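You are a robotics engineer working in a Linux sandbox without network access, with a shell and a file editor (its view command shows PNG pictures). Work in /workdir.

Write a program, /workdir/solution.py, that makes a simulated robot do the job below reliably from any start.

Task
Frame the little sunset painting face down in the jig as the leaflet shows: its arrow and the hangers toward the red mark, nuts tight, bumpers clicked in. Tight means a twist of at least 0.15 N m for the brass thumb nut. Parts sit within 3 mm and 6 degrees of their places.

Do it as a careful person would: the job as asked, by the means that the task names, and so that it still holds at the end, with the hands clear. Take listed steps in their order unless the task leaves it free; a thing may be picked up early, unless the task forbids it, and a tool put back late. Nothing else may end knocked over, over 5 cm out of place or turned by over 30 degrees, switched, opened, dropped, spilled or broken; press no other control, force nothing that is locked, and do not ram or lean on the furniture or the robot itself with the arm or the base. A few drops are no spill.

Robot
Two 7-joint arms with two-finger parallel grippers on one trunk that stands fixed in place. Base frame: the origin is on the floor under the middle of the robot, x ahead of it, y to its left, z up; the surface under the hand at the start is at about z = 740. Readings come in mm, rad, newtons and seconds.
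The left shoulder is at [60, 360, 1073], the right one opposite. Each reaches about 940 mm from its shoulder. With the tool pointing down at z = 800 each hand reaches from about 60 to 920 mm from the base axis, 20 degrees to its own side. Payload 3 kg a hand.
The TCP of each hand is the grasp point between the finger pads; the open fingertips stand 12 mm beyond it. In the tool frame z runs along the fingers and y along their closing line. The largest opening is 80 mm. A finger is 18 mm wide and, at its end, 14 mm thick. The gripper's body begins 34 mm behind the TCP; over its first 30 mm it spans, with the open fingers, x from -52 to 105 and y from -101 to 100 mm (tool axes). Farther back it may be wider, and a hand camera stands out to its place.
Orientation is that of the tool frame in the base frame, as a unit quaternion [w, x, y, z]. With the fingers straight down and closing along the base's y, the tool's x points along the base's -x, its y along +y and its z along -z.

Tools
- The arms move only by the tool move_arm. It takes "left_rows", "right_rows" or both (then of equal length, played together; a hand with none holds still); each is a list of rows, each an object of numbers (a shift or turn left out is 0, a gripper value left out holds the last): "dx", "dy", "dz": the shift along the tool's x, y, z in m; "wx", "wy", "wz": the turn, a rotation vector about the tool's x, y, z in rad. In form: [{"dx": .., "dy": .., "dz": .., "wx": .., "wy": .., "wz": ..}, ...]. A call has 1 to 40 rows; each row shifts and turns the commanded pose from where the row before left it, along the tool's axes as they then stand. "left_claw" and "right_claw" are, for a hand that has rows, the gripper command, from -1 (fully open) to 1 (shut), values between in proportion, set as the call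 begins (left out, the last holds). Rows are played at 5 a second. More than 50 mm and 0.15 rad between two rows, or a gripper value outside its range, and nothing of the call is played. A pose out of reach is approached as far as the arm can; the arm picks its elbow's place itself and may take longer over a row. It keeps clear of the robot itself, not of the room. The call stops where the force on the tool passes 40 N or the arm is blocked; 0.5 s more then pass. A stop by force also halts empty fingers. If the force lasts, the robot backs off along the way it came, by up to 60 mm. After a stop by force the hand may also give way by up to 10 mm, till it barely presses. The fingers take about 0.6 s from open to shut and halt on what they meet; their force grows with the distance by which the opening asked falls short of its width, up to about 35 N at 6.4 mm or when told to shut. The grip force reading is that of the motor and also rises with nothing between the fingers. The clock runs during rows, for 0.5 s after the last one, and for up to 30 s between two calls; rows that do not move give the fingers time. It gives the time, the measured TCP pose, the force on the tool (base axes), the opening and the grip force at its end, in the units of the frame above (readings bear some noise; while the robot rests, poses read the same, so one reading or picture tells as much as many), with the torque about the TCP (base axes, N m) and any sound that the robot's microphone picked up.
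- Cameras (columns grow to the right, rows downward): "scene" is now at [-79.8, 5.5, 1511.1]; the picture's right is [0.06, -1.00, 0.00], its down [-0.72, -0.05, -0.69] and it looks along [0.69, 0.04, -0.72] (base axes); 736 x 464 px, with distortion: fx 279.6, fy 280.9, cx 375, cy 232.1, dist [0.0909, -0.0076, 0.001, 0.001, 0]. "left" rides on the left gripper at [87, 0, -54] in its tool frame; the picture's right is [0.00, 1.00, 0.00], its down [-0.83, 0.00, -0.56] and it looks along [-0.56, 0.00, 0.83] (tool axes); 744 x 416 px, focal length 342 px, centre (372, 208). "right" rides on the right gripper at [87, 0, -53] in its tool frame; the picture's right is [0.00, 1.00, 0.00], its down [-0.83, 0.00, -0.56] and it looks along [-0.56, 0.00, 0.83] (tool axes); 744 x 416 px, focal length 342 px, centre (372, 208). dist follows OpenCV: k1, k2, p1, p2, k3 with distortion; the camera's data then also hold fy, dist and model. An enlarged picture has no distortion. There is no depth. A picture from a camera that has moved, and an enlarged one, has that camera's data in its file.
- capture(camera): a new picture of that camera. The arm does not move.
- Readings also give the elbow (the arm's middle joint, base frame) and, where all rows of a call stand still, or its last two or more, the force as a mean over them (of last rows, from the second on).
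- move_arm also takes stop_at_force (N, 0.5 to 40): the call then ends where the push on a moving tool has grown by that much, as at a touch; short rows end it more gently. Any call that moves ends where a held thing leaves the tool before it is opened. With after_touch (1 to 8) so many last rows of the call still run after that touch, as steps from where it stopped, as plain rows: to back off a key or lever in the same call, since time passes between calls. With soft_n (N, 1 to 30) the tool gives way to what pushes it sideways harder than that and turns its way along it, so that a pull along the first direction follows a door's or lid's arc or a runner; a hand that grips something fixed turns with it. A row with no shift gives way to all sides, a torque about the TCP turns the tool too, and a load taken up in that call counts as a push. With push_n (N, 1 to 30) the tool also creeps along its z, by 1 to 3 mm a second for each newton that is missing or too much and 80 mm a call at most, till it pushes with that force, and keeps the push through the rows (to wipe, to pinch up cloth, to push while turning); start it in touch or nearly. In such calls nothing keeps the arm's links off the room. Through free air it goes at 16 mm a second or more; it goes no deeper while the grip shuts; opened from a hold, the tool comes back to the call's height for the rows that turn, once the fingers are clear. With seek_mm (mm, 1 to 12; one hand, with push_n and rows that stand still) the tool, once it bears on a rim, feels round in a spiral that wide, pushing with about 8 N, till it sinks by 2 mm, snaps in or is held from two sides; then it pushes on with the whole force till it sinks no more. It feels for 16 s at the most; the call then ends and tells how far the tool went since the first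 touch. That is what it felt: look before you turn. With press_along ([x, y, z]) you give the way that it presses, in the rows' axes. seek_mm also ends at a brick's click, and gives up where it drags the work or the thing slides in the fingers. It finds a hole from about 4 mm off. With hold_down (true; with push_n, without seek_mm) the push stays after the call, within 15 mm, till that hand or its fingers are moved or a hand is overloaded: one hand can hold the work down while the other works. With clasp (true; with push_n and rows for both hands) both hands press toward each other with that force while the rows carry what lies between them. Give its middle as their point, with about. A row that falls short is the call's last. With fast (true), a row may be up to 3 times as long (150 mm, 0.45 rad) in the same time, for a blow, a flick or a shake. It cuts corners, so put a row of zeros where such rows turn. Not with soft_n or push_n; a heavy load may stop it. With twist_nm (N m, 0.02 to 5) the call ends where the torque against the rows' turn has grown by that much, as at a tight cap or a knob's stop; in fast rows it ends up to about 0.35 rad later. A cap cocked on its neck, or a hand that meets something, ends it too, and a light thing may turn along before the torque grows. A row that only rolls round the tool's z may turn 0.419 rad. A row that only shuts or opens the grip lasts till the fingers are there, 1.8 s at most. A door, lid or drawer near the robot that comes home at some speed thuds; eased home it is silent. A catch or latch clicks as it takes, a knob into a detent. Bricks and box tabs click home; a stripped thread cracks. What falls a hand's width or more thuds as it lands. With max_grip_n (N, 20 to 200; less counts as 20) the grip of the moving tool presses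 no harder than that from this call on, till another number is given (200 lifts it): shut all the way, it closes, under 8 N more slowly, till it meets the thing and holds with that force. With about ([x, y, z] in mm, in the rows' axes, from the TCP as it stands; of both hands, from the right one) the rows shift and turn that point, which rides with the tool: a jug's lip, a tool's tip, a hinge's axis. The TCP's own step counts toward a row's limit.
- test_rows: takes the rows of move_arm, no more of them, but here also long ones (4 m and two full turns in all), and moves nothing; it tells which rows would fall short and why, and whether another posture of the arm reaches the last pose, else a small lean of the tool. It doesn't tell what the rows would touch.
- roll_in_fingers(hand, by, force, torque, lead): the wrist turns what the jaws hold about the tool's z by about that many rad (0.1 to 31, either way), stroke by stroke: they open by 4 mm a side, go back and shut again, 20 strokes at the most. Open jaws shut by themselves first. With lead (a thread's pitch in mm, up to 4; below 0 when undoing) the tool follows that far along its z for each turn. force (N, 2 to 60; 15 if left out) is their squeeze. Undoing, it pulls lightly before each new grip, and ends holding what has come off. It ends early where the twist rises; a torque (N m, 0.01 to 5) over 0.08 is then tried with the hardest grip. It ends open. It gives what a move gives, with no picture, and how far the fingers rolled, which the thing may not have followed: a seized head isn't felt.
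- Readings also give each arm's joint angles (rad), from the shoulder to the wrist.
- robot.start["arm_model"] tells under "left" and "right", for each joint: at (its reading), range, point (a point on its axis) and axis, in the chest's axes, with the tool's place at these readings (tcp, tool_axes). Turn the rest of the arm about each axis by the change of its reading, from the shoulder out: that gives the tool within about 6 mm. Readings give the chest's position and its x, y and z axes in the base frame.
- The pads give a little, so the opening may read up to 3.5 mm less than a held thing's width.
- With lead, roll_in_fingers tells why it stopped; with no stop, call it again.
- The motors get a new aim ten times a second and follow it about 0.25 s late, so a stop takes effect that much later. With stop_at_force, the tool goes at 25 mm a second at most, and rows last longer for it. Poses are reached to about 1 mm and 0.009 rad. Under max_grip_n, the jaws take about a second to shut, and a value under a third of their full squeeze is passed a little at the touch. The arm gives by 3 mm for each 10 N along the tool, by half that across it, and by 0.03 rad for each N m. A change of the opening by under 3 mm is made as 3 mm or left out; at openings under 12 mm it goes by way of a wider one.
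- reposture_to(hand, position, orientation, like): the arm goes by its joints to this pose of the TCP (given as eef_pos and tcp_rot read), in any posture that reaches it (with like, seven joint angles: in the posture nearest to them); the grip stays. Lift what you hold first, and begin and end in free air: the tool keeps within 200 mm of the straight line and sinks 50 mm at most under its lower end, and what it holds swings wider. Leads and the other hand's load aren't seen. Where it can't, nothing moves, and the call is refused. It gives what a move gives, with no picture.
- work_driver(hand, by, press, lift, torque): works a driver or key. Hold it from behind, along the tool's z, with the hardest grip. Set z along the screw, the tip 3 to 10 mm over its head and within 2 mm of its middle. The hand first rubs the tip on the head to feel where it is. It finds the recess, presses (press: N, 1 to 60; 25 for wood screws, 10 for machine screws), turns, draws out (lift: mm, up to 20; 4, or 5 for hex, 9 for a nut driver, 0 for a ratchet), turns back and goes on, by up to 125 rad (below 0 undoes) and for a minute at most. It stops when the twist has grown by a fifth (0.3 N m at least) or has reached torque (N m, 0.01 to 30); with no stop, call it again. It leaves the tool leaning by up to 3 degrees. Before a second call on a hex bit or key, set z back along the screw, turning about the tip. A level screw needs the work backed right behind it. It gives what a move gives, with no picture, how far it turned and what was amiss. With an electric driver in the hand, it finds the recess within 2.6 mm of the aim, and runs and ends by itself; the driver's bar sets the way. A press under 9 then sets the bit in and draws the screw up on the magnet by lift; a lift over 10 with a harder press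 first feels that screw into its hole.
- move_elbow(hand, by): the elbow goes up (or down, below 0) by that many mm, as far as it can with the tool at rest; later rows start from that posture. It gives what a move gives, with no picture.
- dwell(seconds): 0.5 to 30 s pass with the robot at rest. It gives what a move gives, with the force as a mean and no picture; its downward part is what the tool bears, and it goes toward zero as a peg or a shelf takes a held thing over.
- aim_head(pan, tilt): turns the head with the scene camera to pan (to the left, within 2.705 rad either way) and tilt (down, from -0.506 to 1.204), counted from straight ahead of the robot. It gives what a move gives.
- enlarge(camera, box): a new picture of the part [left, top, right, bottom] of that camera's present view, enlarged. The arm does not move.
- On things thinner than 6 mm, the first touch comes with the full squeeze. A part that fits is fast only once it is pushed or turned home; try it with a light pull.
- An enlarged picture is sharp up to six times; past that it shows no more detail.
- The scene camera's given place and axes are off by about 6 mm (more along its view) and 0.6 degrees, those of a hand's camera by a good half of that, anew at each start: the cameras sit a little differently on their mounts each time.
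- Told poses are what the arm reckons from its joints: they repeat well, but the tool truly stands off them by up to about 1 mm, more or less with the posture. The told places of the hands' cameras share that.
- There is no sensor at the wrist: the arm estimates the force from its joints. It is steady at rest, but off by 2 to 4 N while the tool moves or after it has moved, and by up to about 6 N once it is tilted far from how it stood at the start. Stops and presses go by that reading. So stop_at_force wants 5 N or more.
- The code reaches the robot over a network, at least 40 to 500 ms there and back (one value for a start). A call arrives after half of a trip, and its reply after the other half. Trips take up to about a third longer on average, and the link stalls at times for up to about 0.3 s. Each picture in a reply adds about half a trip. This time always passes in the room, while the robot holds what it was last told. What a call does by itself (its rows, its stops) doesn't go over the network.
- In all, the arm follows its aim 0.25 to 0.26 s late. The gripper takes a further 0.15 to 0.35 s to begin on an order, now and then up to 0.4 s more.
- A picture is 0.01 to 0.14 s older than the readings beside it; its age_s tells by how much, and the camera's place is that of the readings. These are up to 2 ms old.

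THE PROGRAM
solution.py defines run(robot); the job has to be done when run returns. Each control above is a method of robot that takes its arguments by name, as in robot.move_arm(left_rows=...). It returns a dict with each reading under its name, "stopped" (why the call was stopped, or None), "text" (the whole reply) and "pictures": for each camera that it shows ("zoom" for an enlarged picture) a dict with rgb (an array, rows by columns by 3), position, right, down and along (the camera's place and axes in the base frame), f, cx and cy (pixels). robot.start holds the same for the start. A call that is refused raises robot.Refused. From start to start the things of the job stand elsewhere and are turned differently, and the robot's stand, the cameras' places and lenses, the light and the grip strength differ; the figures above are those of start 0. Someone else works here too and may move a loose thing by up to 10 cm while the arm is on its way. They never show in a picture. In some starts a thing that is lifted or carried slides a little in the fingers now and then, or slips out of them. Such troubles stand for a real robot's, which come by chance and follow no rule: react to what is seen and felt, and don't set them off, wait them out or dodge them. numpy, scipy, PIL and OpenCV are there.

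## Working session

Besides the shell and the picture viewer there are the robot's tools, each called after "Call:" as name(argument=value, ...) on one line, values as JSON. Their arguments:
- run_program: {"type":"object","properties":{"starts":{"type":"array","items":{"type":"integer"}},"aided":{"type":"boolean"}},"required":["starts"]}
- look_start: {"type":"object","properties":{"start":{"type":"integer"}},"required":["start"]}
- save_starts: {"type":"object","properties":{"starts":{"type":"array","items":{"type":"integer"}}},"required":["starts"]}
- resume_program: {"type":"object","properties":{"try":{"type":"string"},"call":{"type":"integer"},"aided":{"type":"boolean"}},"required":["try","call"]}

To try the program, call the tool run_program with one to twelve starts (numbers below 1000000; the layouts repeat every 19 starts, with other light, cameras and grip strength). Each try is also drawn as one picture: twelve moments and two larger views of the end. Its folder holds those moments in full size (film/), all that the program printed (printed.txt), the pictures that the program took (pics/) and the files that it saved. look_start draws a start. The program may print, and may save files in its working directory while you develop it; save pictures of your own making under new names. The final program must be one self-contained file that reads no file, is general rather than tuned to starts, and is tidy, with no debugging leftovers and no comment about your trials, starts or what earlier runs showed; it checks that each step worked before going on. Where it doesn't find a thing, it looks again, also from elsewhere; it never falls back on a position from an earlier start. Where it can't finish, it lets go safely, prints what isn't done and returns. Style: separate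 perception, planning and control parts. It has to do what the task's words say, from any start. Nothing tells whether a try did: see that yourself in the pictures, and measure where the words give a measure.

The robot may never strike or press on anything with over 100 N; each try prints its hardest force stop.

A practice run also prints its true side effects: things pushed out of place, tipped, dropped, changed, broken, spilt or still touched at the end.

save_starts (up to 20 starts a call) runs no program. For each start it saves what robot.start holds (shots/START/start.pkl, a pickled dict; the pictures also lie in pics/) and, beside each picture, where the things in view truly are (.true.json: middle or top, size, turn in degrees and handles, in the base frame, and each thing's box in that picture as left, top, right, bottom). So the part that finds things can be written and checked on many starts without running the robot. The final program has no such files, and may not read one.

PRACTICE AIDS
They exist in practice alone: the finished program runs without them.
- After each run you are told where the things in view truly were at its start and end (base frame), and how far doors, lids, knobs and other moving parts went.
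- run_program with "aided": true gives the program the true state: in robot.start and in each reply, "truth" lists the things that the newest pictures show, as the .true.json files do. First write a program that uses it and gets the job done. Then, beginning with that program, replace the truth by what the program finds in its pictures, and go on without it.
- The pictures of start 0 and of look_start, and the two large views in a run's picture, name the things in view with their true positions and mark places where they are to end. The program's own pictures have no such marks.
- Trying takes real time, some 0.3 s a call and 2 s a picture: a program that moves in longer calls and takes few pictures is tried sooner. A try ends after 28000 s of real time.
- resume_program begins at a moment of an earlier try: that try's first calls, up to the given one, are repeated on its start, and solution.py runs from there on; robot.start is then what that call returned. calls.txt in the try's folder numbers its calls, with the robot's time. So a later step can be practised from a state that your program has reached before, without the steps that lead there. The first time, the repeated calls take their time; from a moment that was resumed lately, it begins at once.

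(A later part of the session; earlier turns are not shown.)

```bash
cd /workdir && cat src/h_plan.py
```

```text
# =============================================================================
# Planning: how to take hold of a part, and where to put it down.
# =============================================================================

@dataclass(eq=False)
class Grip:
    """The tool's pose in a part's frame, and the width of the part between the pads."""
    tool: np.ndarray
    width: float
    cost: float = 0.0


@dataclass(eq=False)
class Plan:
    """Which arm takes a part and how, and where it goes. Without a place, it is only put down elsewhere."""
    part: Part
    arm: object
    grip: Grip
    opening: float
    place: tuple = None
    goal: np.ndarray = None


@dataclass(eq=False)
class Drag:
    """Which arm draws a part along the ground, from which pose of the tool, and which way. With no opening
    the shut fingertips rest on the part. Otherwise they come down beside it, and pinch it as it lies."""
    part: Part
    arm: object
    tool: np.ndarray
    opening: float
    way: np.ndarray


def leaning(yaw, lean):
    """The tool pointing down, but leaning so that its camera rises."""
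    return turn(Z, yaw) @ turn(Y, lean) @ DOWN


def grips_from_above(tip, yaws, width, cost=0.0):
    """Grips with the middle of the fingertips at a point of the part."""
    return [Grip(shift(*tip) @ shift(z=6 * abs(math.sin(math.radians(lean)))) @ leaning(yaw, lean)
                 @ shift(z=-FINGER_TIP), width, cost + abs(lean) / 15)
            for yaw in yaws for lean in (0, -12, 12, -24, 24)]


# The grips with which a part can be built in.
GRIPS = {
    **{bar: [grip for x in (0, -30, 30, -55, 55) if abs(x) < bar.high[0] - 55
             for grip in grips_from_above((x, BAR_WIDTH / 2, 7), (0, 180), BAR_WIDTH, abs(x) / 20)] for bar in BARS},
    PEG: grips_from_above((0, 0, -0.5), (0, 180), 10.5) + grips_from_above((0, 0, -0.5), (90, 270), 22, 3),
    CLIP: grips_from_above((2, 0, 0), (0, 180), 14) + grips_from_above((2, 0, 1), (0, 180), 14, 2),
    NUT: grips_from_above((0, 0, 3), range(0, 360, 30), 21.8),
    PAINTING: grips_from_above((0, 0, 6.5), (0, 180), CROSSBAR),
    BUMPER: grips_from_above((0, 0, 1), range(0, 360, 30), 14),
}
# The lines along which the fingers can close on a part: a point, the direction, the width and a cost.
HANDLES = {
    **{bar: [((x, BAR_WIDTH / 2, 13), Y, BAR_WIDTH, abs(x) / 20) for x in (0, -30, 30, -50, 50)] for bar in BARS},
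    PEG: [((0, 0, 0), X, 22, 0), ((0, 0, 0), Y, 10.5, 0.5), ((0, 0, 0), Z, 13, 0)],
    CLIP: [((x, 0, 2.85), Y, 14, abs(x - 2) / 15) for x in (2, 17, -9)]
          + [((4.3, 0, 2.85), X, 42, 0.5), ((6, 0, 2.85), Z, 5.7, 1)],
    NUT: [((0, 0, 5.5), Z, 11, 2)],
    BUMPER: [((0, 0, 0), Z, 17, 1)],
}
LEANS = (0, -7, 7, -14, 14, -24, 24, 36, 46)
LEAN_LIMITS = (-32, 46)  # beyond these the camera or the hand's body meets the table


def handles(part):
    found = list(HANDLES.get(part.shape, ()))
    if part.shape in BARS and not upright(part):
        found += [((0, STUD_INSET, STUD_TOP - back), X, STUD_WIDTH, 2 - back / 6) for back in (11, 8, 5)]
    if part.shape in ROUND:
        up = part.pose[2, :3]
        yaws = range(0, 180, 30) if abs(up[2]) > 0.97 else [heading(up) + 90]
        middle = (0, 0, 7.1 if part.shape is NUT else 0)
        found += [(middle, turn(Z, yaw)[:3, 0], 2 * part.shape.high[0], 0) for yaw in yaws]
    return found


def lowest(shape, pose):
    return carry(pose, shape.corners)[:, 2].min()


def loose_grips(part):
    """The grips with which a part can be lifted as it lies."""
    grips = []
    for point, axis, width, cost in handles(part):
        point, line = carry(part.pose, point), part.pose[:3, :3] @ axis
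        highest = point[2] + (1.5 if part.shape is PEG else -1)
        if abs(line[2]) < 0.2:
            highest, line = highest - abs(line[2]) * width / 2, unit(line * (1, 1, 0))
        for y, lean in itertools.product((line, -line) if abs(line[2]) < 0.35 else (), LEANS):
            z = unit(y * y[2] - Z)
            tool = from_axes(np.cross(y, z), y, z, point) @ turn(Y, lean) @ shift(z=-3)
            tips = lowest(finger_shape(round(width + 7)), tool)
            least = max(0.0, lowest(part.shape, part.pose) + 1.3 - tips)
            grips += [Grip(inverse(part.pose) @ raised(tool, least + more), width, cost + abs(lean) / 25 + more / 3)
                      for more in np.arange(0, 8, 1.5) if tips + least + more < highest + 1.5 * (more == 0)]
    return grips


def opening_for(world, part, grip):
    """How far the fingers can be open on their way down to a grip, or None if they cannot get there."""
    but = [] if grip.width == STUD_WIDTH else [part]
    for spare in (12, 7):
        if world.admits(part.pose @ grip.tool, grip.width + spare, *but):
            return grip.width + spare
    return None


def habit(arm, tools):
    """A cost that keeps a new plan near the one that an arm is following, and off those that went wrong."""
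    return np.array([0.3 * min(1.0, angle_apart(tool, arm.pose) / 20) + 0.3 * arm.parked
                     + sum(distance(tool, bad) < 12 and angle_apart(tool, bad) < 18 for bad in arm.mishaps)
                     for tool in tools])


def upright(part):
    """Whether a part stands as it is built in, but for its heading."""
    _, lack, angle = stance(part)
    return lack == 0 and angle < 15


def plan_direct(world, arms, part, places):
    """A grip with which one arm can both take a part and build it in at one of the places."""
    if not upright(part):
        return None
    if part.pose[2, 2] < 0:
        part.pose = part.pose @ turn(X, 180)
    spins = range(0, 360, 30) if part.shape in ROUND else (0, 180) if part.shape is PEG else (0,)
    ends = [(place, world.goal(place) @ turn(Z, spin)) for place in places for spin in spins]
    grips = GRIPS[part.shape]
    picks = np.array([part.pose @ grip.tool for grip in grips])
    costs = []
    for arm in arms:
        pick = arm.chain.solve(picks)[1] + [grip.cost for grip in grips] + habit(arm, picks)
        seat = arm.chain.solve([goal @ grip.tool for grip in grips for _, goal in ends])[1]
        costs.append(pick[:, None] + 2 * seat.reshape(len(grips), -1))
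    costs, openings = np.array(costs), {}
    for a, g, e in zip(*np.unravel_index(np.argsort(costs, axis=None), costs.shape)):
        if costs[a, g, e] > 12:
            break
        if g not in openings:
            openings[g] = opening_for(world, part, grips[g])
        if openings[g] and world.admits(raised(ends[e][1] @ grips[g].tool, 8), grips[g].width + 8, part):
            return Plan(part, arms[a], grips[g], openings[g], *ends[e])
    return None


def rests(shape, grip):
    """The ways to put down a part in a grip: the quarter turns that it then lacks,
    the tool's lean, and the angle by which the part has to settle by itself."""
    for up, lack in stances(shape, np.cross(grip.tool[:3, 1], Z)):
        x, y, z = up @ grip.tool[:3, :3]
        needed = math.degrees(math.atan2(x, -z))
        lean = float(np.clip(needed, *LEAN_LIMITS))
        if abs(y) < 0.25 and abs(needed - lean) < (40 if shape in BARS else 15):
            yield lack, lean, abs(needed - lean)


def pick_options(world, arms, part):
    """The ways to lift a part and put it down again, the best first: the quarter turns
    that it then lacks, a plan without a goal, and the tool's lean at the end."""
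    grips, options, openings = loose_grips(part), [], {}
    picks = [part.pose @ grip.tool for grip in grips]
    for arm in arms if grips else ():
        for grip, strain in zip(grips, arm.chain.solve(picks)[1] + habit(arm, picks)):
            options += [(20 * lack + settling / 4 + abs(lean) / 40 + grip.cost + strain, lack, arm, grip, lean)
                        for lack, lean, settling in rests(part.shape, grip) if strain < 9]
    for _, lack, arm, grip, lean in sorted(options, key=lambda option: option[0]):
        if grip not in openings:
            openings[grip] = opening_for(world, part, grip)
        if openings[grip]:
            yield lack, Plan(part, arm, grip, openings[grip]), lean


def landings(world, plan, lean, spots):
    """The poses in which a plan's arm can let its part go at the spots, the best first.
    spots are pairs of a point and a cost."""
    part, grip = plan.part, plan.grip
    goal = set_down(part.shape, leaning(0, lean) @ inverse(grip.tool), (0, 0, 0.3)).pose
    goal = raised(goal, max(0.0, 1.3 - lowest(finger_shape(round(grip.width)), goal @ grip.tool)))
    goals = [shift(*point) @ turn(Z, yaw) @ goal for point, _ in spots for yaw in range(0, 360, 30)]
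    if goals:
        costs = plan.arm.chain.solve(np.array(goals) @ grip.tool)[1] + np.repeat([cost for _, cost in spots], 12)
        for k in np.argsort(costs):
            if (costs[k] < 14 and world.admits(goals[k] @ grip.tool, grip.width + 14, part)
                    and world.clearance(Body(part.shape, raised(goals[k], 8)), part) > 6):
                yield goals[k], spots[k // 12][0]


def rated_spots(world, part, takers):
    """The free spots, each with a cost that is low if it is roomy, near and easy for one of the takers."""
    spots = world.free_spots(part, hook_room(world))
    if not spots:
        return []
    tools = [shift(*point + 15 * Z) @ leaning(yaw, 0) for point, _ in spots for yaw in (-60, 0, 60)]
    strains = np.min([arm.chain.solve(tools)[1].reshape(-1, 3).min(1) for arm in takers], axis=0)
    return [(point, min(strain, 6) + max(0, 55 - room) / 12 + np.linalg.norm(point - part.middle) / 400)
            for (point, room), strain in zip(spots, strains)]


@contextlib.contextmanager
def supposing(part, pose):
    """Lets the planning try out a part at another pose."""
    before, part.pose = part.pose, pose
    try:
        yield
    finally:
        part.pose = before


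def plan_shift(world, arms, part, places=None):
    """A way to put a part down at a free spot, as nearly upright as can be. If it is
    due at one of the places, it has to be a step nearer to that from there."""
    def leads_on(goal, ground, lack):
        with supposing(part, laid_flat(Body(part.shape, goal), ground).pose):
            if lack:
                return next(pick_options(world, arms, part), (lack,))[0] < lack
            return plan_direct(world, arms, part, places) is not None

    seats = [world.goal(place) @ shift(z=15) @ leaning(yaw, 0) for place in places or () for yaw in range(0, 360, 90)]
    takers = [arm for arm in arms if seats and arm.chain.solve(seats)[1].min() < 4] or arms
    spots, tried = rated_spots(world, part, takers), collections.Counter()
    for lack, plan, lean in pick_options(world, arms, part):
        tried[plan.arm, lack] += 1
        if tried[plan.arm, lack] <= 2:
            for goal, point in itertools.islice(landings(world, plan, lean, spots), 12):
                if not places or leads_on(goal, point[2], lack):
                    plan.goal = goal
                    return plan
    return None


def plan_room(world, arms, part):
    """A move that takes away a neighbour that keeps the fingers from a part."""
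    gaps = {other: part.clearance(other, 60) for other in world.loose
            if other is not part and other.certain and other.shape in HANDLES}
    for other in sorted((other for other in gaps if gaps[other] < 60), key=gaps.get):
        with supposing(other, raised(other.pose, -200)):
            helps = any(pick_options(world, arms, part))
        plan = helps and plan_shift(world, arms, other)
        if plan:
            return plan
    return None


def tips_at(point, attitude):
    """The tool's pose with the lowest edges of the fingertips at a point."""
    corners = carry(attitude, finger_shape(0).corners)
    return shift(*point - corners[corners[:, 2] < corners[:, 2].min() + 0.01].mean(0)) @ attitude


def touches(world, arms, part):
    """The arms, poses and openings with which the fingertips can rest on a part or straddle it, the best first."""
    options = []
    spots = [part.middle] + [carry(part.pose, (x, 0, 2.85)) for x in (-8, 16) if part.shape is CLIP]
    for yaw, lean, aside, spot in itertools.product(range(0, 360, 30), (0, -7, 7, -14, 14, -24, 24), (0, -9, 9), spots):
        top = np.r_[spot[:2], ground_under(spot + 30 * Z, [part], world.table)]
        cost = 2 * (part.shape in ROUND) + abs(lean) / 15 + abs(aside) / 6 + np.linalg.norm(spot - part.middle) / 10
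        options.append((cost, tips_at(top, leaning(yaw, lean)) @ shift(y=aside), 0))
    foot = np.r_[part.middle[:2], ground_under(part.middle, world.bodies(part), world.table)]
    for yaw, lean in itertools.product(range(0, 360, 10), LEANS):
        tool = tips_at(foot + 1.8 * Z, leaning(yaw, lean))
        width = 2 * np.abs(carry(inverse(tool), part.corners)[:, 1]).max()
        options.append((1 + abs(lean) / 40 + width / 25, tool, width + 10))
    tools = [tool for _, tool, _ in options]
    strains = {arm: arm.chain.solve(tools)[1] + habit(arm, tools) for arm in arms}
    rated = [(cost + strain, arm, tool, opening) for arm in arms
             for (cost, tool, opening), strain in zip(options, strains[arm]) if strain < 9]
    for _, arm, tool, opening in sorted(rated, key=lambda option: option[0]):
        fingers = Body(finger_shape(round(opening)), tool)
        if fingers.clearance(part) > -2 and world.admits(raised(tool, -1), opening, part):
            yield arm, tool, opening


def drag_ways(world, arms, part, pinched):
    """The ways along which a part can slide into the open: first those that end where it can be gripped."""
    others = [body for body in world.bodies(part) if body.clearance(part, 140) < 140]
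    ground = ground_under(part.middle, others, world.table)
    walls = [Solid(np.vstack([corners, corners - 100 * Z])) for body in others for solid in body.shape.solids
             for corners in [carry(body.pose, solid.corners)] if corners[:, 2].max() > ground + 2]
    feelers, turns, options = carry(part.pose, part.shape.feelers), range(0, 360, 15), []
    if part.shape in ROUND and stance(part)[1] == 1 and not pinched:
        turns = heading(part.pose[:3, 2]) + np.array([-15, 0, 15, 165, 180, 195])
    for degrees, length in itertools.product(turns, (20, 35, 55, 80, 110)):
        way = length * turn(Z, degrees)[:3, 0]
        end = part.middle + way
        gaps = [min([24] + [wall.gap(feelers + k * way).min() for wall in walls])
                for k in np.linspace(0, 1, length // 5)]
        level = np.ptp([ground, *ground_under(end + ring(circle(part.shape.radius), 0), others, world.table)]) < 2
        if min(gaps) >= min(gaps[0], 2) - 0.5 and level and world.top.gap(end[None])[0] < 0:
            stretch = min(np.linalg.norm((end - arm.chain.points[0])[:2]) for arm in arms)
            options.append((length / 8 - gaps[-1] + max(0, stretch - 740), way))
    ways = [way for _, way in sorted(options, key=lambda option: option[0])[:20]]
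    for way in ways:
        with supposing(part, laid_flat(Body(part.shape, shift(*way) @ part.pose), ground).pose):
            good = any(pick_options(world, arms, part))
        if good:
            yield way
    yield from ways


def plan_drag(world, arms, part):
    """A way to draw a small part into the open."""
    holds = collections.defaultdict(list)
    for arm, tool, opening in itertools.islice(touches(world, arms, part), 30) if part.shape in LIES else ():
        holds[opening > 0].append((arm, tool, opening))
    for pinched in holds:
        for way in drag_ways(world, arms, part, pinched):
            for arm, tool, opening in holds[pinched]:
                path = [shift(*way * k - Z) @ tool for k in (0.25, 0.5, 0.75, 1)]
                if (all(world.admits(pose, opening, part, heights=(0, 25)) for pose in path)
                        and arm.chain.solve(path)[1].max() < 9):
                    return Drag(part, arm, tool, opening, way)
    return None


def plan_for(world, arms, parts, places=None):
    """The next move that brings one of the parts to one of the places, or nearer to it.
    Without places, the move that gets it out of the way."""
    parts = sorted(parts, key=lambda part: (part.failures, part.middle[1]))
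    plans = itertools.chain((plan_direct(world, arms, part, places) for part in parts if places),
                            (plan_shift(world, arms, part, places) for part in parts),
                            (plan_room(world, arms, part) for part in parts),
                            (plan_drag(world, arms, part) for part in parts))
    plan = next(filter(None, plans), None)
    if plan is None:
        parts[0].failures += 1
        raise Setback(f"neither hand gets at the {NAMES[parts[0].shape]}", parts[0].middle)
    return plan


def plan_upright(world, arms, point, opening, *but):
    """The arm and the pose with which the tool stands upright at a point most easily."""
    tools = [shift(*point) @ leaning(yaw, 0) for yaw in range(0, 360, 30)]
    options = [(cost, arm, tool) for arm in arms
               for cost, tool in zip(arm.chain.solve(tools)[1] + habit(arm, tools), tools) if np.isfinite(cost)]
    for _, arm, tool in sorted(options, key=lambda option: option[0]):
        if world.admits(raised(tool, 3), opening, *but):
            return arm, tool
    raise Setback("neither hand gets at the frame", point)


def sight(target, span, yaw, lean):
    """The tool's pose from which its camera looks at a target, leaning from the vertical."""
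    camera = leaning(yaw, angle_between(CAMERA[:3, 2], Z) - lean) @ CAMERA
    return placed(camera, target) @ shift(z=-span) @ inverse(CAMERA)


def plan_sight(world, arms, target, span, ways):
    """The arm and pose that look at a target most easily. ways are triples of yaw, lean and cost."""
    tools = [sight(target, span, yaw, lean) for yaw, lean, _ in ways]
    options = []
    for arm in arms:
        joints, strain = arm.chain.solve(tools)
        costs = strain + [cost for *_, cost in ways] + 0.1 * np.abs(joints - arm.joints).max(1)
        options += [(cost, arm, tool) for cost, tool in zip(costs, tools) if np.isfinite(cost)]
    for _, arm, tool in sorted(options, key=lambda option: option[0]):
        if world is None or world.clearance(Body(PALM, tool), beyond=30) >= 30:
            return arm, tool
    return None, None


def from_above(yaw):
    return [(yaw, lean, (lean / 15) ** 2) for lean in range(-30, 31, 10)]


def slanting(yaw, lean):
    return [(yaw + turned, lean + more, abs(turned) / 20 + more / 10)
            for turned in (-20, 0, 20) for more in (0, 10, 20)]


# The painting lies face up on its rack. One hand hooks a finger under its end, tips it up,
# grips it and holds it out. The other takes it by the crossbar on its back.

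def pitched(pitch):
    """The tool pointing along x and pitched down, with one finger above the other."""
    along, _, up = turn(Y, pitch)[:3, :3].T
    return from_axes(np.cross(up, along), up, along)


def hook_path(painting, aside):
    """The tool's poses that put the lower finger under the painting's right end, and tip it up."""
    inward = painting.pose[:3, 1] * np.sign(painting.pose[1, 1])
    edge = (shift(*painting.pose[:3, 3] - PAINTING_THICKNESS * Z) @ turn(Z, heading(inward))
            @ shift(-PAINTING_HALF[1], aside))
    pivot, depth, steep, flat = PAINTING_HALF[1] + 46.7, 10.0, 48.0, 26.0

    def tool(tilt, pitch, below=0.0, back=0.0):
        prop = carry(shift(pivot) @ turn(Y, tilt), (depth - back - pivot, 0, -below))
        return edge @ shift(*prop) @ pitched(pitch) @ shift(0, 40, 6.5)

    return ([tool(0, steep, -22, 50), tool(0, steep, 3, depth + 4), tool(0, steep, 3)]
            + [tool(11 * k, steep + (flat - steep) * k) for k in np.linspace(0, 1, 5)])


def hook_bodies(painting, aside):
    return [Body(shape, tool) for tool in hook_path(painting, aside) for shape in (finger_shape(80), PALM)]


def hook_room(world):
    """The space that is to be kept free for taking the painting off its rack."""
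    return [body for part in world.loose if part.shape is PAINTING and not upright(part)
            for body in hook_bodies(part, 0)]


def plan_hook(world, arms, painting):
    """The arm that hooks the painting, how far aside from the middle of its end, and the parts in the way."""
    options = []
    for arm, aside in itertools.product(arms, (0, -15, 15, -30, 30)):
        strain = arm.chain.solve(hook_path(painting, aside))[1].max()
        touched = [other for other in world.bodies(painting) if np.isfinite(strain)
                   and min(body.clearance(other, 5) for body in hook_bodies(painting, aside)) < 3]
        if np.isfinite(strain) and all(other in world.loose for other in touched):
            options.append((strain + abs(aside) / 15 + 4 * len(touched), arm, aside, touched))
    return min(options, key=lambda option: option[0])[1:] if options else None


def plan_handover(world, giver, taker):
    """Where one arm holds the painting out, and the grip with which the other takes it."""
    tools = np.array([shift(x, 0, world.table + 280) @ turn(Z, yaw) @ pitched(pitch) @ turn(Z, 180)
                      for x in (500, 600, 700) for yaw in (-30, 0, 30, 45, 60) for pitch in (30, 45)])
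    joints, strain = giver.chain.solve(tools)
    strain = strain + 0.5 * np.abs(joints - giver.joints).max(1)
    options = []
    for grip in GRIPS[PAINTING]:
        seat = taker.chain.solve([world.goal(("painting", 0)) @ grip.tool])[1][0]
        costs = strain + grip.cost + 2 * seat + np.maximum(
            *(taker.chain.solve(tools @ giver.load.pose @ grip.tool @ shift(z=-back))[1] for back in (0, 100)))
        options.append((costs.min(), tools[costs.argmin()], grip))
    return min(options, key=lambda option: option[0])[1:]
```

```bash
cd /workdir && cat src/c_parts.py src/g_world.py
```

```text
# =============================================================================
# The kit and the hand. A part's z points up once it is built in.
# =============================================================================

SIDEWAYS = from_axes(X, Z, -Y)  # lays an outline drawn in x and z out along y
JIG_THICKNESS = 12.0
FRAME_HALF = np.array([90.0, 115.5])
BAR_WIDTH, BAR_HEIGHT, LIP_WIDTH, LIP_HEIGHT = 26.0, 21.0, 6.0, 4.6
STUD_INSET, STUD_TOP, STUD_WIDTH, THREAD_PITCH = 12.9, 41.0, 5.0, 0.8
POCKET_INSET = 21.5  # from the frame's corner along the mitre
HOLE_OFFSET, HOLE_DEPTH = 62.0, 8.0
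HANGERS = [(x, STUD_INSET, BAR_HEIGHT + 2) for x in (-HOLE_OFFSET, HOLE_OFFSET)]
PAINTING_HALF, PAINTING_THICKNESS, CROSSBAR = np.array([63.5, 89.0]), 16.0, 20.0
FINGER_TIP = 12.0


def jig_shape():
    """Origin in the middle of the felt, x toward the red mark."""
    shape = Shape(4)
    shape.prism(rectangle((-120.2, 120.2), (-145.3, 145.3)), (-JIG_THICKNESS, 0), rounding=1, rims=(0.1, 1))
    shape.mark(rectangle((-90.6, 90.6), (-116.2, 116.2)), 0)
    shape.mark([(100, -14.2), (117.2, 0), (100, 14.2)], 0, weight=3)
    for sx, sy in itertools.product((-1, 1), repeat=2):
        for inner, sign, span, pose in ((91.0, sx, (-sy * 71.2, -sy * 133.9), SIDEWAYS),
                                        (116.55, sy, (sx * 50.6, sx * 91), from_axes(Y, Z, X))):
            profile = np.array([(0, 0), (17.5, 0), (17.5, 12.8), (3, 12.8), (0, 8)]) + (inner, 0)
            shape.prism(profile * (sign, 1), sorted(span), pose=pose)
        shape.mark(circle(3.8, sx * 100.5, sy * 126.1, 16), 13.3)
    return shape.finish()


def bar_shape(half, holes=False, hangers=False):
    """Origin in the middle of the outer lower edge, y toward the inside of the frame."""
    shape = Shape(2.5)
    corner, along, into = np.array([half, 0]), unit([-1, 1]), unit([-1, -1])
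    pocket = corner + along * POCKET_INSET
    end = np.array([corner, pocket - 3.86 * along, pocket - 6.56 * along + 11.15 * into,
                    pocket + 6.56 * along + 11.15 * into, pocket + 3.86 * along, corner + (-BAR_WIDTH, BAR_WIDTH)])
    shape.prism(np.vstack([end, end[::-1] * (-1, 1)]), (LIP_HEIGHT, BAR_HEIGHT), rims=(0.3, 1))
    face, radius = BAR_WIDTH + LIP_WIDTH, STUD_WIDTH / 2
    shape.prism([(half, 0), (half - face, face), (face - half, face), (-half, 0)], (0, LIP_HEIGHT),
                rounding=1, rims=(1, 0.3))
    shape.lathe([(radius, BAR_HEIGHT), (radius, STUD_TOP - 2), (1.2, STUD_TOP)], 0, STUD_INSET, 12, rims=(1, 0, 0.5))
    for side in (-1, 1):
        if holes:
            shape.mark(circle(7.27, side * HOLE_OFFSET, STUD_INSET), BAR_HEIGHT)
        if hangers:
            loop = circle(1) * (7.1, 10.5) + (side * HOLE_OFFSET, 11.05)
            shape.solid(np.vstack([ring(loop[::4], BAR_HEIGHT), ring(loop[::4], BAR_HEIGHT + 3.7)]))
            shape.mark(loop, BAR_HEIGHT + 3.7)
    return shape.finish()


def peg_shape():
    shape = Shape(1)
    shape.prism([(0, -3.15), (10.9, -6), (10.9, 6), (0, 3.15), (-10.9, 6), (-10.9, -6)], (-6.5, 6.5),
                rounding=0.6, pieces=((0, 1, 2, 3), (3, 4, 5, 0)))
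    return shape.finish()


def clip_shape():
    """Origin under the hole, x toward the long end."""
    shape = Shape(1)
    shape.prism(rectangle((-16.7, 25.3), (-7, 7)), (0, 5.7), rounding=0.4)
    shape.prism([(-16.7, 0), (-16.7, -5.3), (-14.9, -5.3), (-13.6, -2), (-13.6, 0)], (-7, 7),
                pose=SIDEWAYS, rounding=0.3)
    shape.mark(circle(3, sides=16), 5.7, weight=2)
    shape.mark(circle(3, sides=16), 0, -Z, weight=2)
    return shape.finish()


def nut_shape():
    """Origin under the boss."""
    shape = Shape(1)
    shape.lathe([(9.55, 3.2), (10.9, 4), (10.9, 9.4), (9.75, 11)], rims=(1, 0.3, 0.3, 1))
    shape.lathe([(4.75, 0), (5.35, 0.6), (5.35, 3.2)], sides=24, rims=(1, 0.3, 0.5))
    shape.mark(circle(2.86, sides=16), 11, weight=2)
    shape.mark(circle(3.46, sides=16), 0, -Z, weight=2)
    return shape.finish()


def bumper_shape():
    shape = Shape(1)
    shape.lathe([(6, -8.5), (7, -7.5), (7, 7.5), (6, 8.5)], sides=24, rims=(1, 0.3, 0.3, 1))
    return shape.finish()


def painting_shape():
    """Origin in the middle of the painted face, z toward its back, x along the arrow."""
    shape = Shape(4)
    (x, y), back, canvas = PAINTING_HALF, PAINTING_THICKNESS, 4.0
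    shape.prism(rectangle((-x, x), (-y, y)), (0, back), rounding=0.8, rims=(1, 0.3))
    shape.solids.clear()
    shape.solid(box_corners((-x, x), (-y, y), (0, canvas)))
    shape.solid(box_corners((-44.5, 44.5), (-CROSSBAR / 2, CROSSBAR / 2), (0, back)))
    shape.mark(rectangle((1 - x, x - 1), (1 - y, y - 1)), back)
    shape.mark([(29.5, 0), (8, 7.2), (8, 2), (-28.5, 2), (-28.5, -2), (8, -2), (8, -7.2)], back, weight=2)
    for side in (-1, 1):
        shape.solid(box_corners((side * 44.5, side * x), (-y, y), (0, back)))
        shape.solid(box_corners((-x, x), (side * 70, side * y), (0, back)))
        shape.mark(rectangle((-44.5, 44.5), (side * CROSSBAR / 2, side * 70)), back)
    return shape.finish()


def rack_shape():
    shape = Shape(3)
    shape.prism(rectangle((-60, 60), (-50, 50)), (0, 8), rounding=0.5)
    for side in (-1, 1):
        shape.prism(rectangle((-56, 56), (side * 36.3, side * 46.7)), (8, 32), rounding=0.5, rims=(0.5, 1))
    return shape.finish()


def board_shape():
    shape = Shape(4)
    shape.prism(rectangle((-75, 75), (-125, 125)), (0, 8), rounding=1, rims=(0.3, 1))
    shape.prism(rectangle((38, 60), (-70, 115)), (8, 16), rounding=0.5, rims=(0.5, 1))
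    return shape.finish()


def easel_kit_shape():
    """The kit of the next work place: a tray of parts, and a canvas that stands behind it."""
    shape = Shape(4)
    shape.prism(rectangle((-100, 100), (-95, 95)), (0, 8), rounding=0.5, rims=(0.3, 1))
    shape.prism(rectangle((146, 205), (-66, 54)), (0, 8), rounding=0.5, rims=(0.3, 1))
    shape.prism(rectangle((167.5, 183.5), (-97, 81)), (10, 137), rounding=0.8)
    shape.solid(box_corners((-95, 78), (-84, 95), (0, 36)))
    shape.solid(box_corners((0, 80), (0, 80), (0, 80)))
    return shape.finish()


def leaflet_shape():
    """Origin in the middle of the foot, x up the sheet."""
    shape = Shape(6)
    shape.prism(rectangle((0, 306), (-214.5, 214.5)), (-8, 0), rims=(0, 1))
    for x in (7.5, 96.5, 185, 274):
        shape.edge((x, -205, 0), (x, 205, 0), Z, Z)
    for x, y in ((7.5, -205), (96.5, -102.5), (7.5, 0), (96.5, 102.5), (7.5, 205)):
        shape.edge((x, y, 0), (274, y, 0), Z, Z)
    shape.mark(rectangle((11, 80.5), (-144.5, -60.5)), 0, weight=3)
    return shape.finish()


@functools.lru_cache(maxsize=None)
def finger_shape(opening, margin=0.0):
    """Both fingers in the tool's frame, grown by a margin."""
    shape = Shape(1.5)
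    half, tip = 8.4 + margin, 10.5 + margin
    corner = [(half - 2.6 + 2.6 * math.cos(a), tip - 2.6 + 2.6 * math.sin(a)) for a in np.radians([0, 30, 60, 90])]
    pad = [(half, -6.5), *corner, *[(-x, z) for x, z in corner[::-1]], (-half, -6.5)]
    for side in (-1, 1):
        def span(inner, outer):
            return side * (opening / 2 + np.array([inner - margin, outer + margin]))
        shape.loft([ring(pad, y) for y in sorted(-span(-0.2, 14.5))], pose=SIDEWAYS, smooth=True)
        shape.solid(box_corners((-half + 3, half - 3), span(0, 14), (tip - 1, FINGER_TIP + margin)))
        shape.loft([ring(rectangle((-half - 3.1, half + 3.1), span(22.3, 30.2)), -33),
                    ring(rectangle((-half - 0.35, half + 0.35), span(7.85, 15.5)), -6.5)], rims=(0, 1))
    return shape.finish()


def palm_shape():
    """The gripper's body with camera and wrist, in the tool's frame."""
    shape = Shape(4)
    shape.loft([ring(rectangle((-27, 27), (-101, 101)), -98), ring(rectangle((-22, 22), (-101, 101)), -46),
                ring(rectangle((-15, 15), (-98, 98)), -33)])
    shape.prism(rectangle((-53, -20), (-22, 22)), (-82, -45))
    shape.prism([(20, -82), (85, -82), (105, -67), (85, -45), (67, -58), (20, -70)], (-19, 19), pose=SIDEWAYS)
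    shape.prism(circle(50, sides=8), (-240, -98))
    return shape.finish()


JIG, RACK, BOARD, LEAFLET, PALM = jig_shape(), rack_shape(), board_shape(), leaflet_shape(), palm_shape()
EASEL_KIT = easel_kit_shape()
HANGER_BAR = bar_shape(FRAME_HALF[1], hangers=True)
DRILLED_BAR = bar_shape(FRAME_HALF[1], holes=True)
PLAIN_BAR = bar_shape(FRAME_HALF[1])  # a long bar that is not yet told from the other
SHORT_BAR = bar_shape(FRAME_HALF[0])
PEG, CLIP, NUT, BUMPER, PAINTING = peg_shape(), clip_shape(), nut_shape(), bumper_shape(), painting_shape()
BARS = (HANGER_BAR, DRILLED_BAR, SHORT_BAR)
NAMES = {HANGER_BAR: "hanger bar", DRILLED_BAR: "drilled bar", SHORT_BAR: "short bar", PEG: "peg", CLIP: "clip",
         NUT: "nut", BUMPER: "bumper", PAINTING: "painting", RACK: "rack", BOARD: "board", JIG: "jig",
         LEAFLET: "leaflet", EASEL_KIT: "easel kit"}
KIT = {HANGER_BAR: 1, DRILLED_BAR: 1, SHORT_BAR: 2, PEG: 4, PAINTING: 1, CLIP: 4, NUT: 4, BUMPER: 2}
CAMERA = from_axes(Y, unit([-0.8267, 0, -0.5627]), unit([-0.5627, 0, 0.8267]), (86.6, 0, -54))  # in the tool's frame

# The ways in which a small part can lie: how it is tipped, and the headings that tell it apart.
LIES = {
    PEG: [(tip, range(0, 180, 12)) for tip in (np.eye(4), turn(X, 90), turn(Y, 90))],
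    CLIP: [(tip, range(0, 360, 8)) for tip in (turn(Y, 7), turn(X, 180), turn(X, 90), turn(X, -90))],
    NUT: [(np.eye(4), [0]), (turn(X, 180), [0])] + [(turn(Y, a), range(0, 360, 30)) for a in (30, 55, 90)],
    BUMPER: [(np.eye(4), [0]), (turn(Y, 90), range(0, 180, 15))],
}
ROUND = (NUT, BUMPER)


def stances(shape, side):
    """The directions in a part's frame that point up when it rests on level ground, each with the
    quarter turns that it then lacks to stand upright. Round parts may lie with a given side up."""
    if shape is PEG:
        return [(sign * axis, lack) for sign in (1, -1) for axis, lack in ((Z, 0), (Y, 1), (X, 1))]
    if shape is CLIP:
        return [(turn(Y, 7)[2, :3], 0), (Y, 1), (-Y, 1), (-Z, 2)]
    if shape in ROUND:
        side = unit(side * (1, 1, 0) + (1e-9, 0, 0))
        return [(Z, 0), (side, 1), (-side, 1), (-Z, 2 if shape is NUT else 0)]
    if shape is PAINTING:
        return [(Z, 0), (-Z, 2)]
    return [(Z, 0), (Y, 1), (-unit([0, BAR_HEIGHT - LIP_HEIGHT, LIP_WIDTH]), 1)]


def stance(body):
    """The nearest stance of a body, the quarter turns that it lacks, and the angle to it."""
    up = body.pose[2, :3]
    nearest, lack = max(stances(body.shape, up), key=lambda pair: pair[0] @ up)
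    return nearest, lack, angle_between(nearest, up)


def alike(body, pose):
    """Of the poses in which a body looks the same, the one nearest to a given pose."""
    if body.shape in ROUND:
        axis = body.pose[:3, 2] * (-1 if body.shape is BUMPER and body.pose[:3, 2] @ pose[:3, 2] < 0 else 1)
        return placed(swing(pose[:3, 2], axis) @ pose, body.pose[:3, 3])
    twins = [np.eye(4)] + [turn(axis, 180) for axis in (X, Y, Z) if body.shape is PEG]
    return min((body.pose @ twin for twin in twins), key=lambda twin: angle_apart(twin, pose))


def set_down(shape, attitude, spot):
    """The body in an attitude with its middle over a spot and its lowest point on it."""
    corners = carry(placed(attitude, (0, 0, 0)), shape.corners)
    middle = attitude[:3, :3] @ shape.middle
    return Body(shape, placed(attitude, np.asarray(spot) - (middle[0], middle[1], corners[:, 2].min())))


def laid_flat(body, ground):
    """The body in its nearest stance on the ground."""
    return set_down(body.shape, body.pose @ swing(stance(body)[0], body.pose[2, :3]), (*body.middle[:2], ground))


# =============================================================================
# Planning: what is where, and where it belongs.
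# =============================================================================

# The leaflet's steps. Sides count counter-clockwise from the red mark, and a corner follows its side.
STEPS = [(HANGER_BAR, [("bar", 0)]), (DRILLED_BAR, [("bar", 2)]), (SHORT_BAR, [("bar", 1), ("bar", 3)])] + [
    (shape, [(NAMES[shape], k) for k in range(KIT[shape])]) for shape in (PEG, PAINTING, CLIP, NUT, BUMPER)]
MITRE_EASE = 0.6  # how far each bar is set outward, so that the mitres have some room
PROUD = {PEG: 9.0, NUT: 9.0, BUMPER: 6.0}  # how high these may stand before they are pressed home or tightened


class Setback(Exception):
    """Something did not go as planned. Things may lie otherwise than thought round the point."""

    def __init__(self, message, point=None):
        super().__init__(message)
        self.point = point


@dataclass(eq=False)
class Part(Body):
    """A loose part with the views that showed it, and how well they did."""
    support: float = 1.0
    views: list = field(default_factory=list)
    failures: int = 0
    doubts: int = 0

    @property
    def certain(self):
        return self.support > 0.55


def pocket_between(first, second):
    """A peg's pose in the pocket of two bars."""
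    inset = POCKET_INSET / math.sqrt(2)
    a, b = (carry(bar.pose, (sign * (bar.shape.high[0] - inset), inset, BAR_HEIGHT - PEG.high[2]))
            for bar, sign in ((first, 1), (second, -1)))
    return shift(*(a + b) / 2) @ turn(Z, heading(first.pose[:3, 0] + second.pose[:3, 0]))


class World:
    """What is known of the table and the things on it."""

    def __init__(self, jig):
        self.jig = jig
        self.fixtures = [jig]        # things that are to stay where they are
        self.loose = []              # parts that are not built in
        self.built = {}              # parts that are, by their place
        self.fast = set()            # the places whose part is pressed home or tight
        self.span_table()

    @property
    def table(self):
        return self.jig.pose[2, 3] - JIG_THICKNESS

    def bodies(self, *but):
        every = self.fixtures + list(self.built.values()) + [part for part in self.loose if part.certain]
        return [body for body in every if body not in but]

    def screens(self, *but):
        return screening(self.bodies(*but))

    def missing(self, shape):
        return KIT.get(shape, 1) - sum(body.shape is shape for body in self.bodies())

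    def clearance(self, body, *but, beyond=12.0):
        gaps = [body.clearance(other, beyond) for other in self.bodies(*but)]
        return min(body.corners[:, 2].min() - self.table, beyond, *gaps)

    def admits(self, tool, opening, *but, heights=(0, 10, 25, 50)):
        """Whether the hand can come down to a pose without touching anything."""
        return all(self.clearance(Body(shape, raised(tool, height)), *but, beyond=gap + 1) > gap
                   for height in heights for shape, gap in ((finger_shape(round(opening)), 0.6), (PALM, 3.0)))

    def step(self):
        """The kind of part that is due and the places that lack one, or None when all are built in."""
        for shape, places in STEPS:
            lacking = [place for place in places if place not in self.built]
            if lacking:
                return shape, lacking
        return None

    def hosts(self, place):
        """The bars that take up the part of a place."""
        kind, k = place
        sides = {"bar": (), "peg": (k, k + 1), "painting": range(4), "bumper": (2,)}.get(kind, (k,))
        return [self.built["bar", side % 4] for side in sides]

    def goal(self, place):
        """The pose of the part that belongs in a place."""
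        (kind, k), hosts = place, self.hosts(place)
        if kind == "bar":
            return self.jig.pose @ turn(Z, 90 * k) @ shift(FRAME_HALF[k % 2] + MITRE_EASE) @ turn(Z, 90)
        if kind == "peg":
            return pocket_between(*hosts)
        if kind == "painting":
            along = sum((bar.pose @ turn(Z, -90 * side - 90))[:3, 0] for side, bar in enumerate(hosts))
            pose = placed(turn(Z, heading(along)), self.jig.pose[:3, 3])
            middles = carry(inverse(pose), [bar.pose[:3, 3] for bar in hosts])
            return pose @ shift(middles[::2, 0].mean(), middles[1::2, 1].mean(), LIP_HEIGHT)
        top = hosts[0].pose @ shift(0, STUD_INSET, BAR_HEIGHT)
        if kind == "bumper":
            return top @ shift((1 - 2 * k) * HOLE_OFFSET, 0, BUMPER.high[2] - HOLE_DEPTH)
        return top @ shift(z=CLIP.high[2] if kind == "nut" else 0) @ turn(Z, 90)

    def sits(self, body, place):
        """Whether a body is in a place, though perhaps not yet all the way down."""
        goal = self.goal(place)
        pose = alike(body, goal)
        x, y, z = (inverse(goal) @ pose)[:3, 3]
        return math.hypot(x, y) < 2.5 and -3 < z < PROUD.get(body.shape, 3) and angle_apart(pose, goal) < 5

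    def about_jig(self, point):
        """Whether a point is within the work place that has the jig in its middle."""
        return np.all(np.abs(carry(inverse(self.jig.pose), point)[:2] - (10, 30)) < (250, 580))

    def span_table(self):
        """Takes note that the table spans all the things on it. Its edges run like those of the jig."""
        corners = carry(inverse(self.jig.pose), np.vstack([body.corners for body in self.bodies()]))
        feet = corners[corners[:, 2] < 10]
        self.top = Solid(carry(self.jig.pose, box_corners(*zip(feet.min(0)[:2], feet.max(0)[:2]), (-100, 100))))

    def strays(self):
        """The small parts that lie where the frame is being built."""
        return [part for part in self.loose if part.certain and part.shape in LIES and np.any(
            np.all(np.abs(carry(inverse(self.jig.pose), part.corners)[:, :2]) < FRAME_HALF + 4, axis=1))]

    def free_spots(self, part, avoided=()):
        """Places on the table and the board with room for a part: pairs of a point and the room round it."""
        cell, low = 4.0, self.top.corners[:, :2].min(0) - 20
        size = np.ceil((self.top.corners[:, :2].max(0) + 20 - low) / cell).astype(int)
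        surfaces = [(self.top.corners, self.table)]
        surfaces += [(body.corners, self.table + 8) for body in self.fixtures if body.shape is BOARD]
        solids = [carry(body.pose, solid.corners)
                  for body in (*self.bodies(part), *avoided) for solid in body.shape.solids]
        spots = []
        for outline, height in surfaces:
            mask = np.zeros(size[::-1], np.uint8)
            for points, value in [(outline, 1)] + [(each, 0) for each in solids if each[:, 2].max() > height + 3]:
                cv2.fillConvexPoly(mask, cv2.convexHull(np.round((points[:, :2] - low) / cell).astype(np.int32)), value)
            room = cv2.distanceTransform(mask, cv2.DIST_L2, 5) * cell
            while room.max() > min(part.shape.radius, 45) + 9:
                row, column = np.unravel_index(room.argmax(), room.shape)
                spots.append((np.r_[low + cell * np.array([column, row]), height], float(room.max())))
                cv2.circle(room, (int(column), int(row)), round(45 / cell), 0, -1)
        return spots
```

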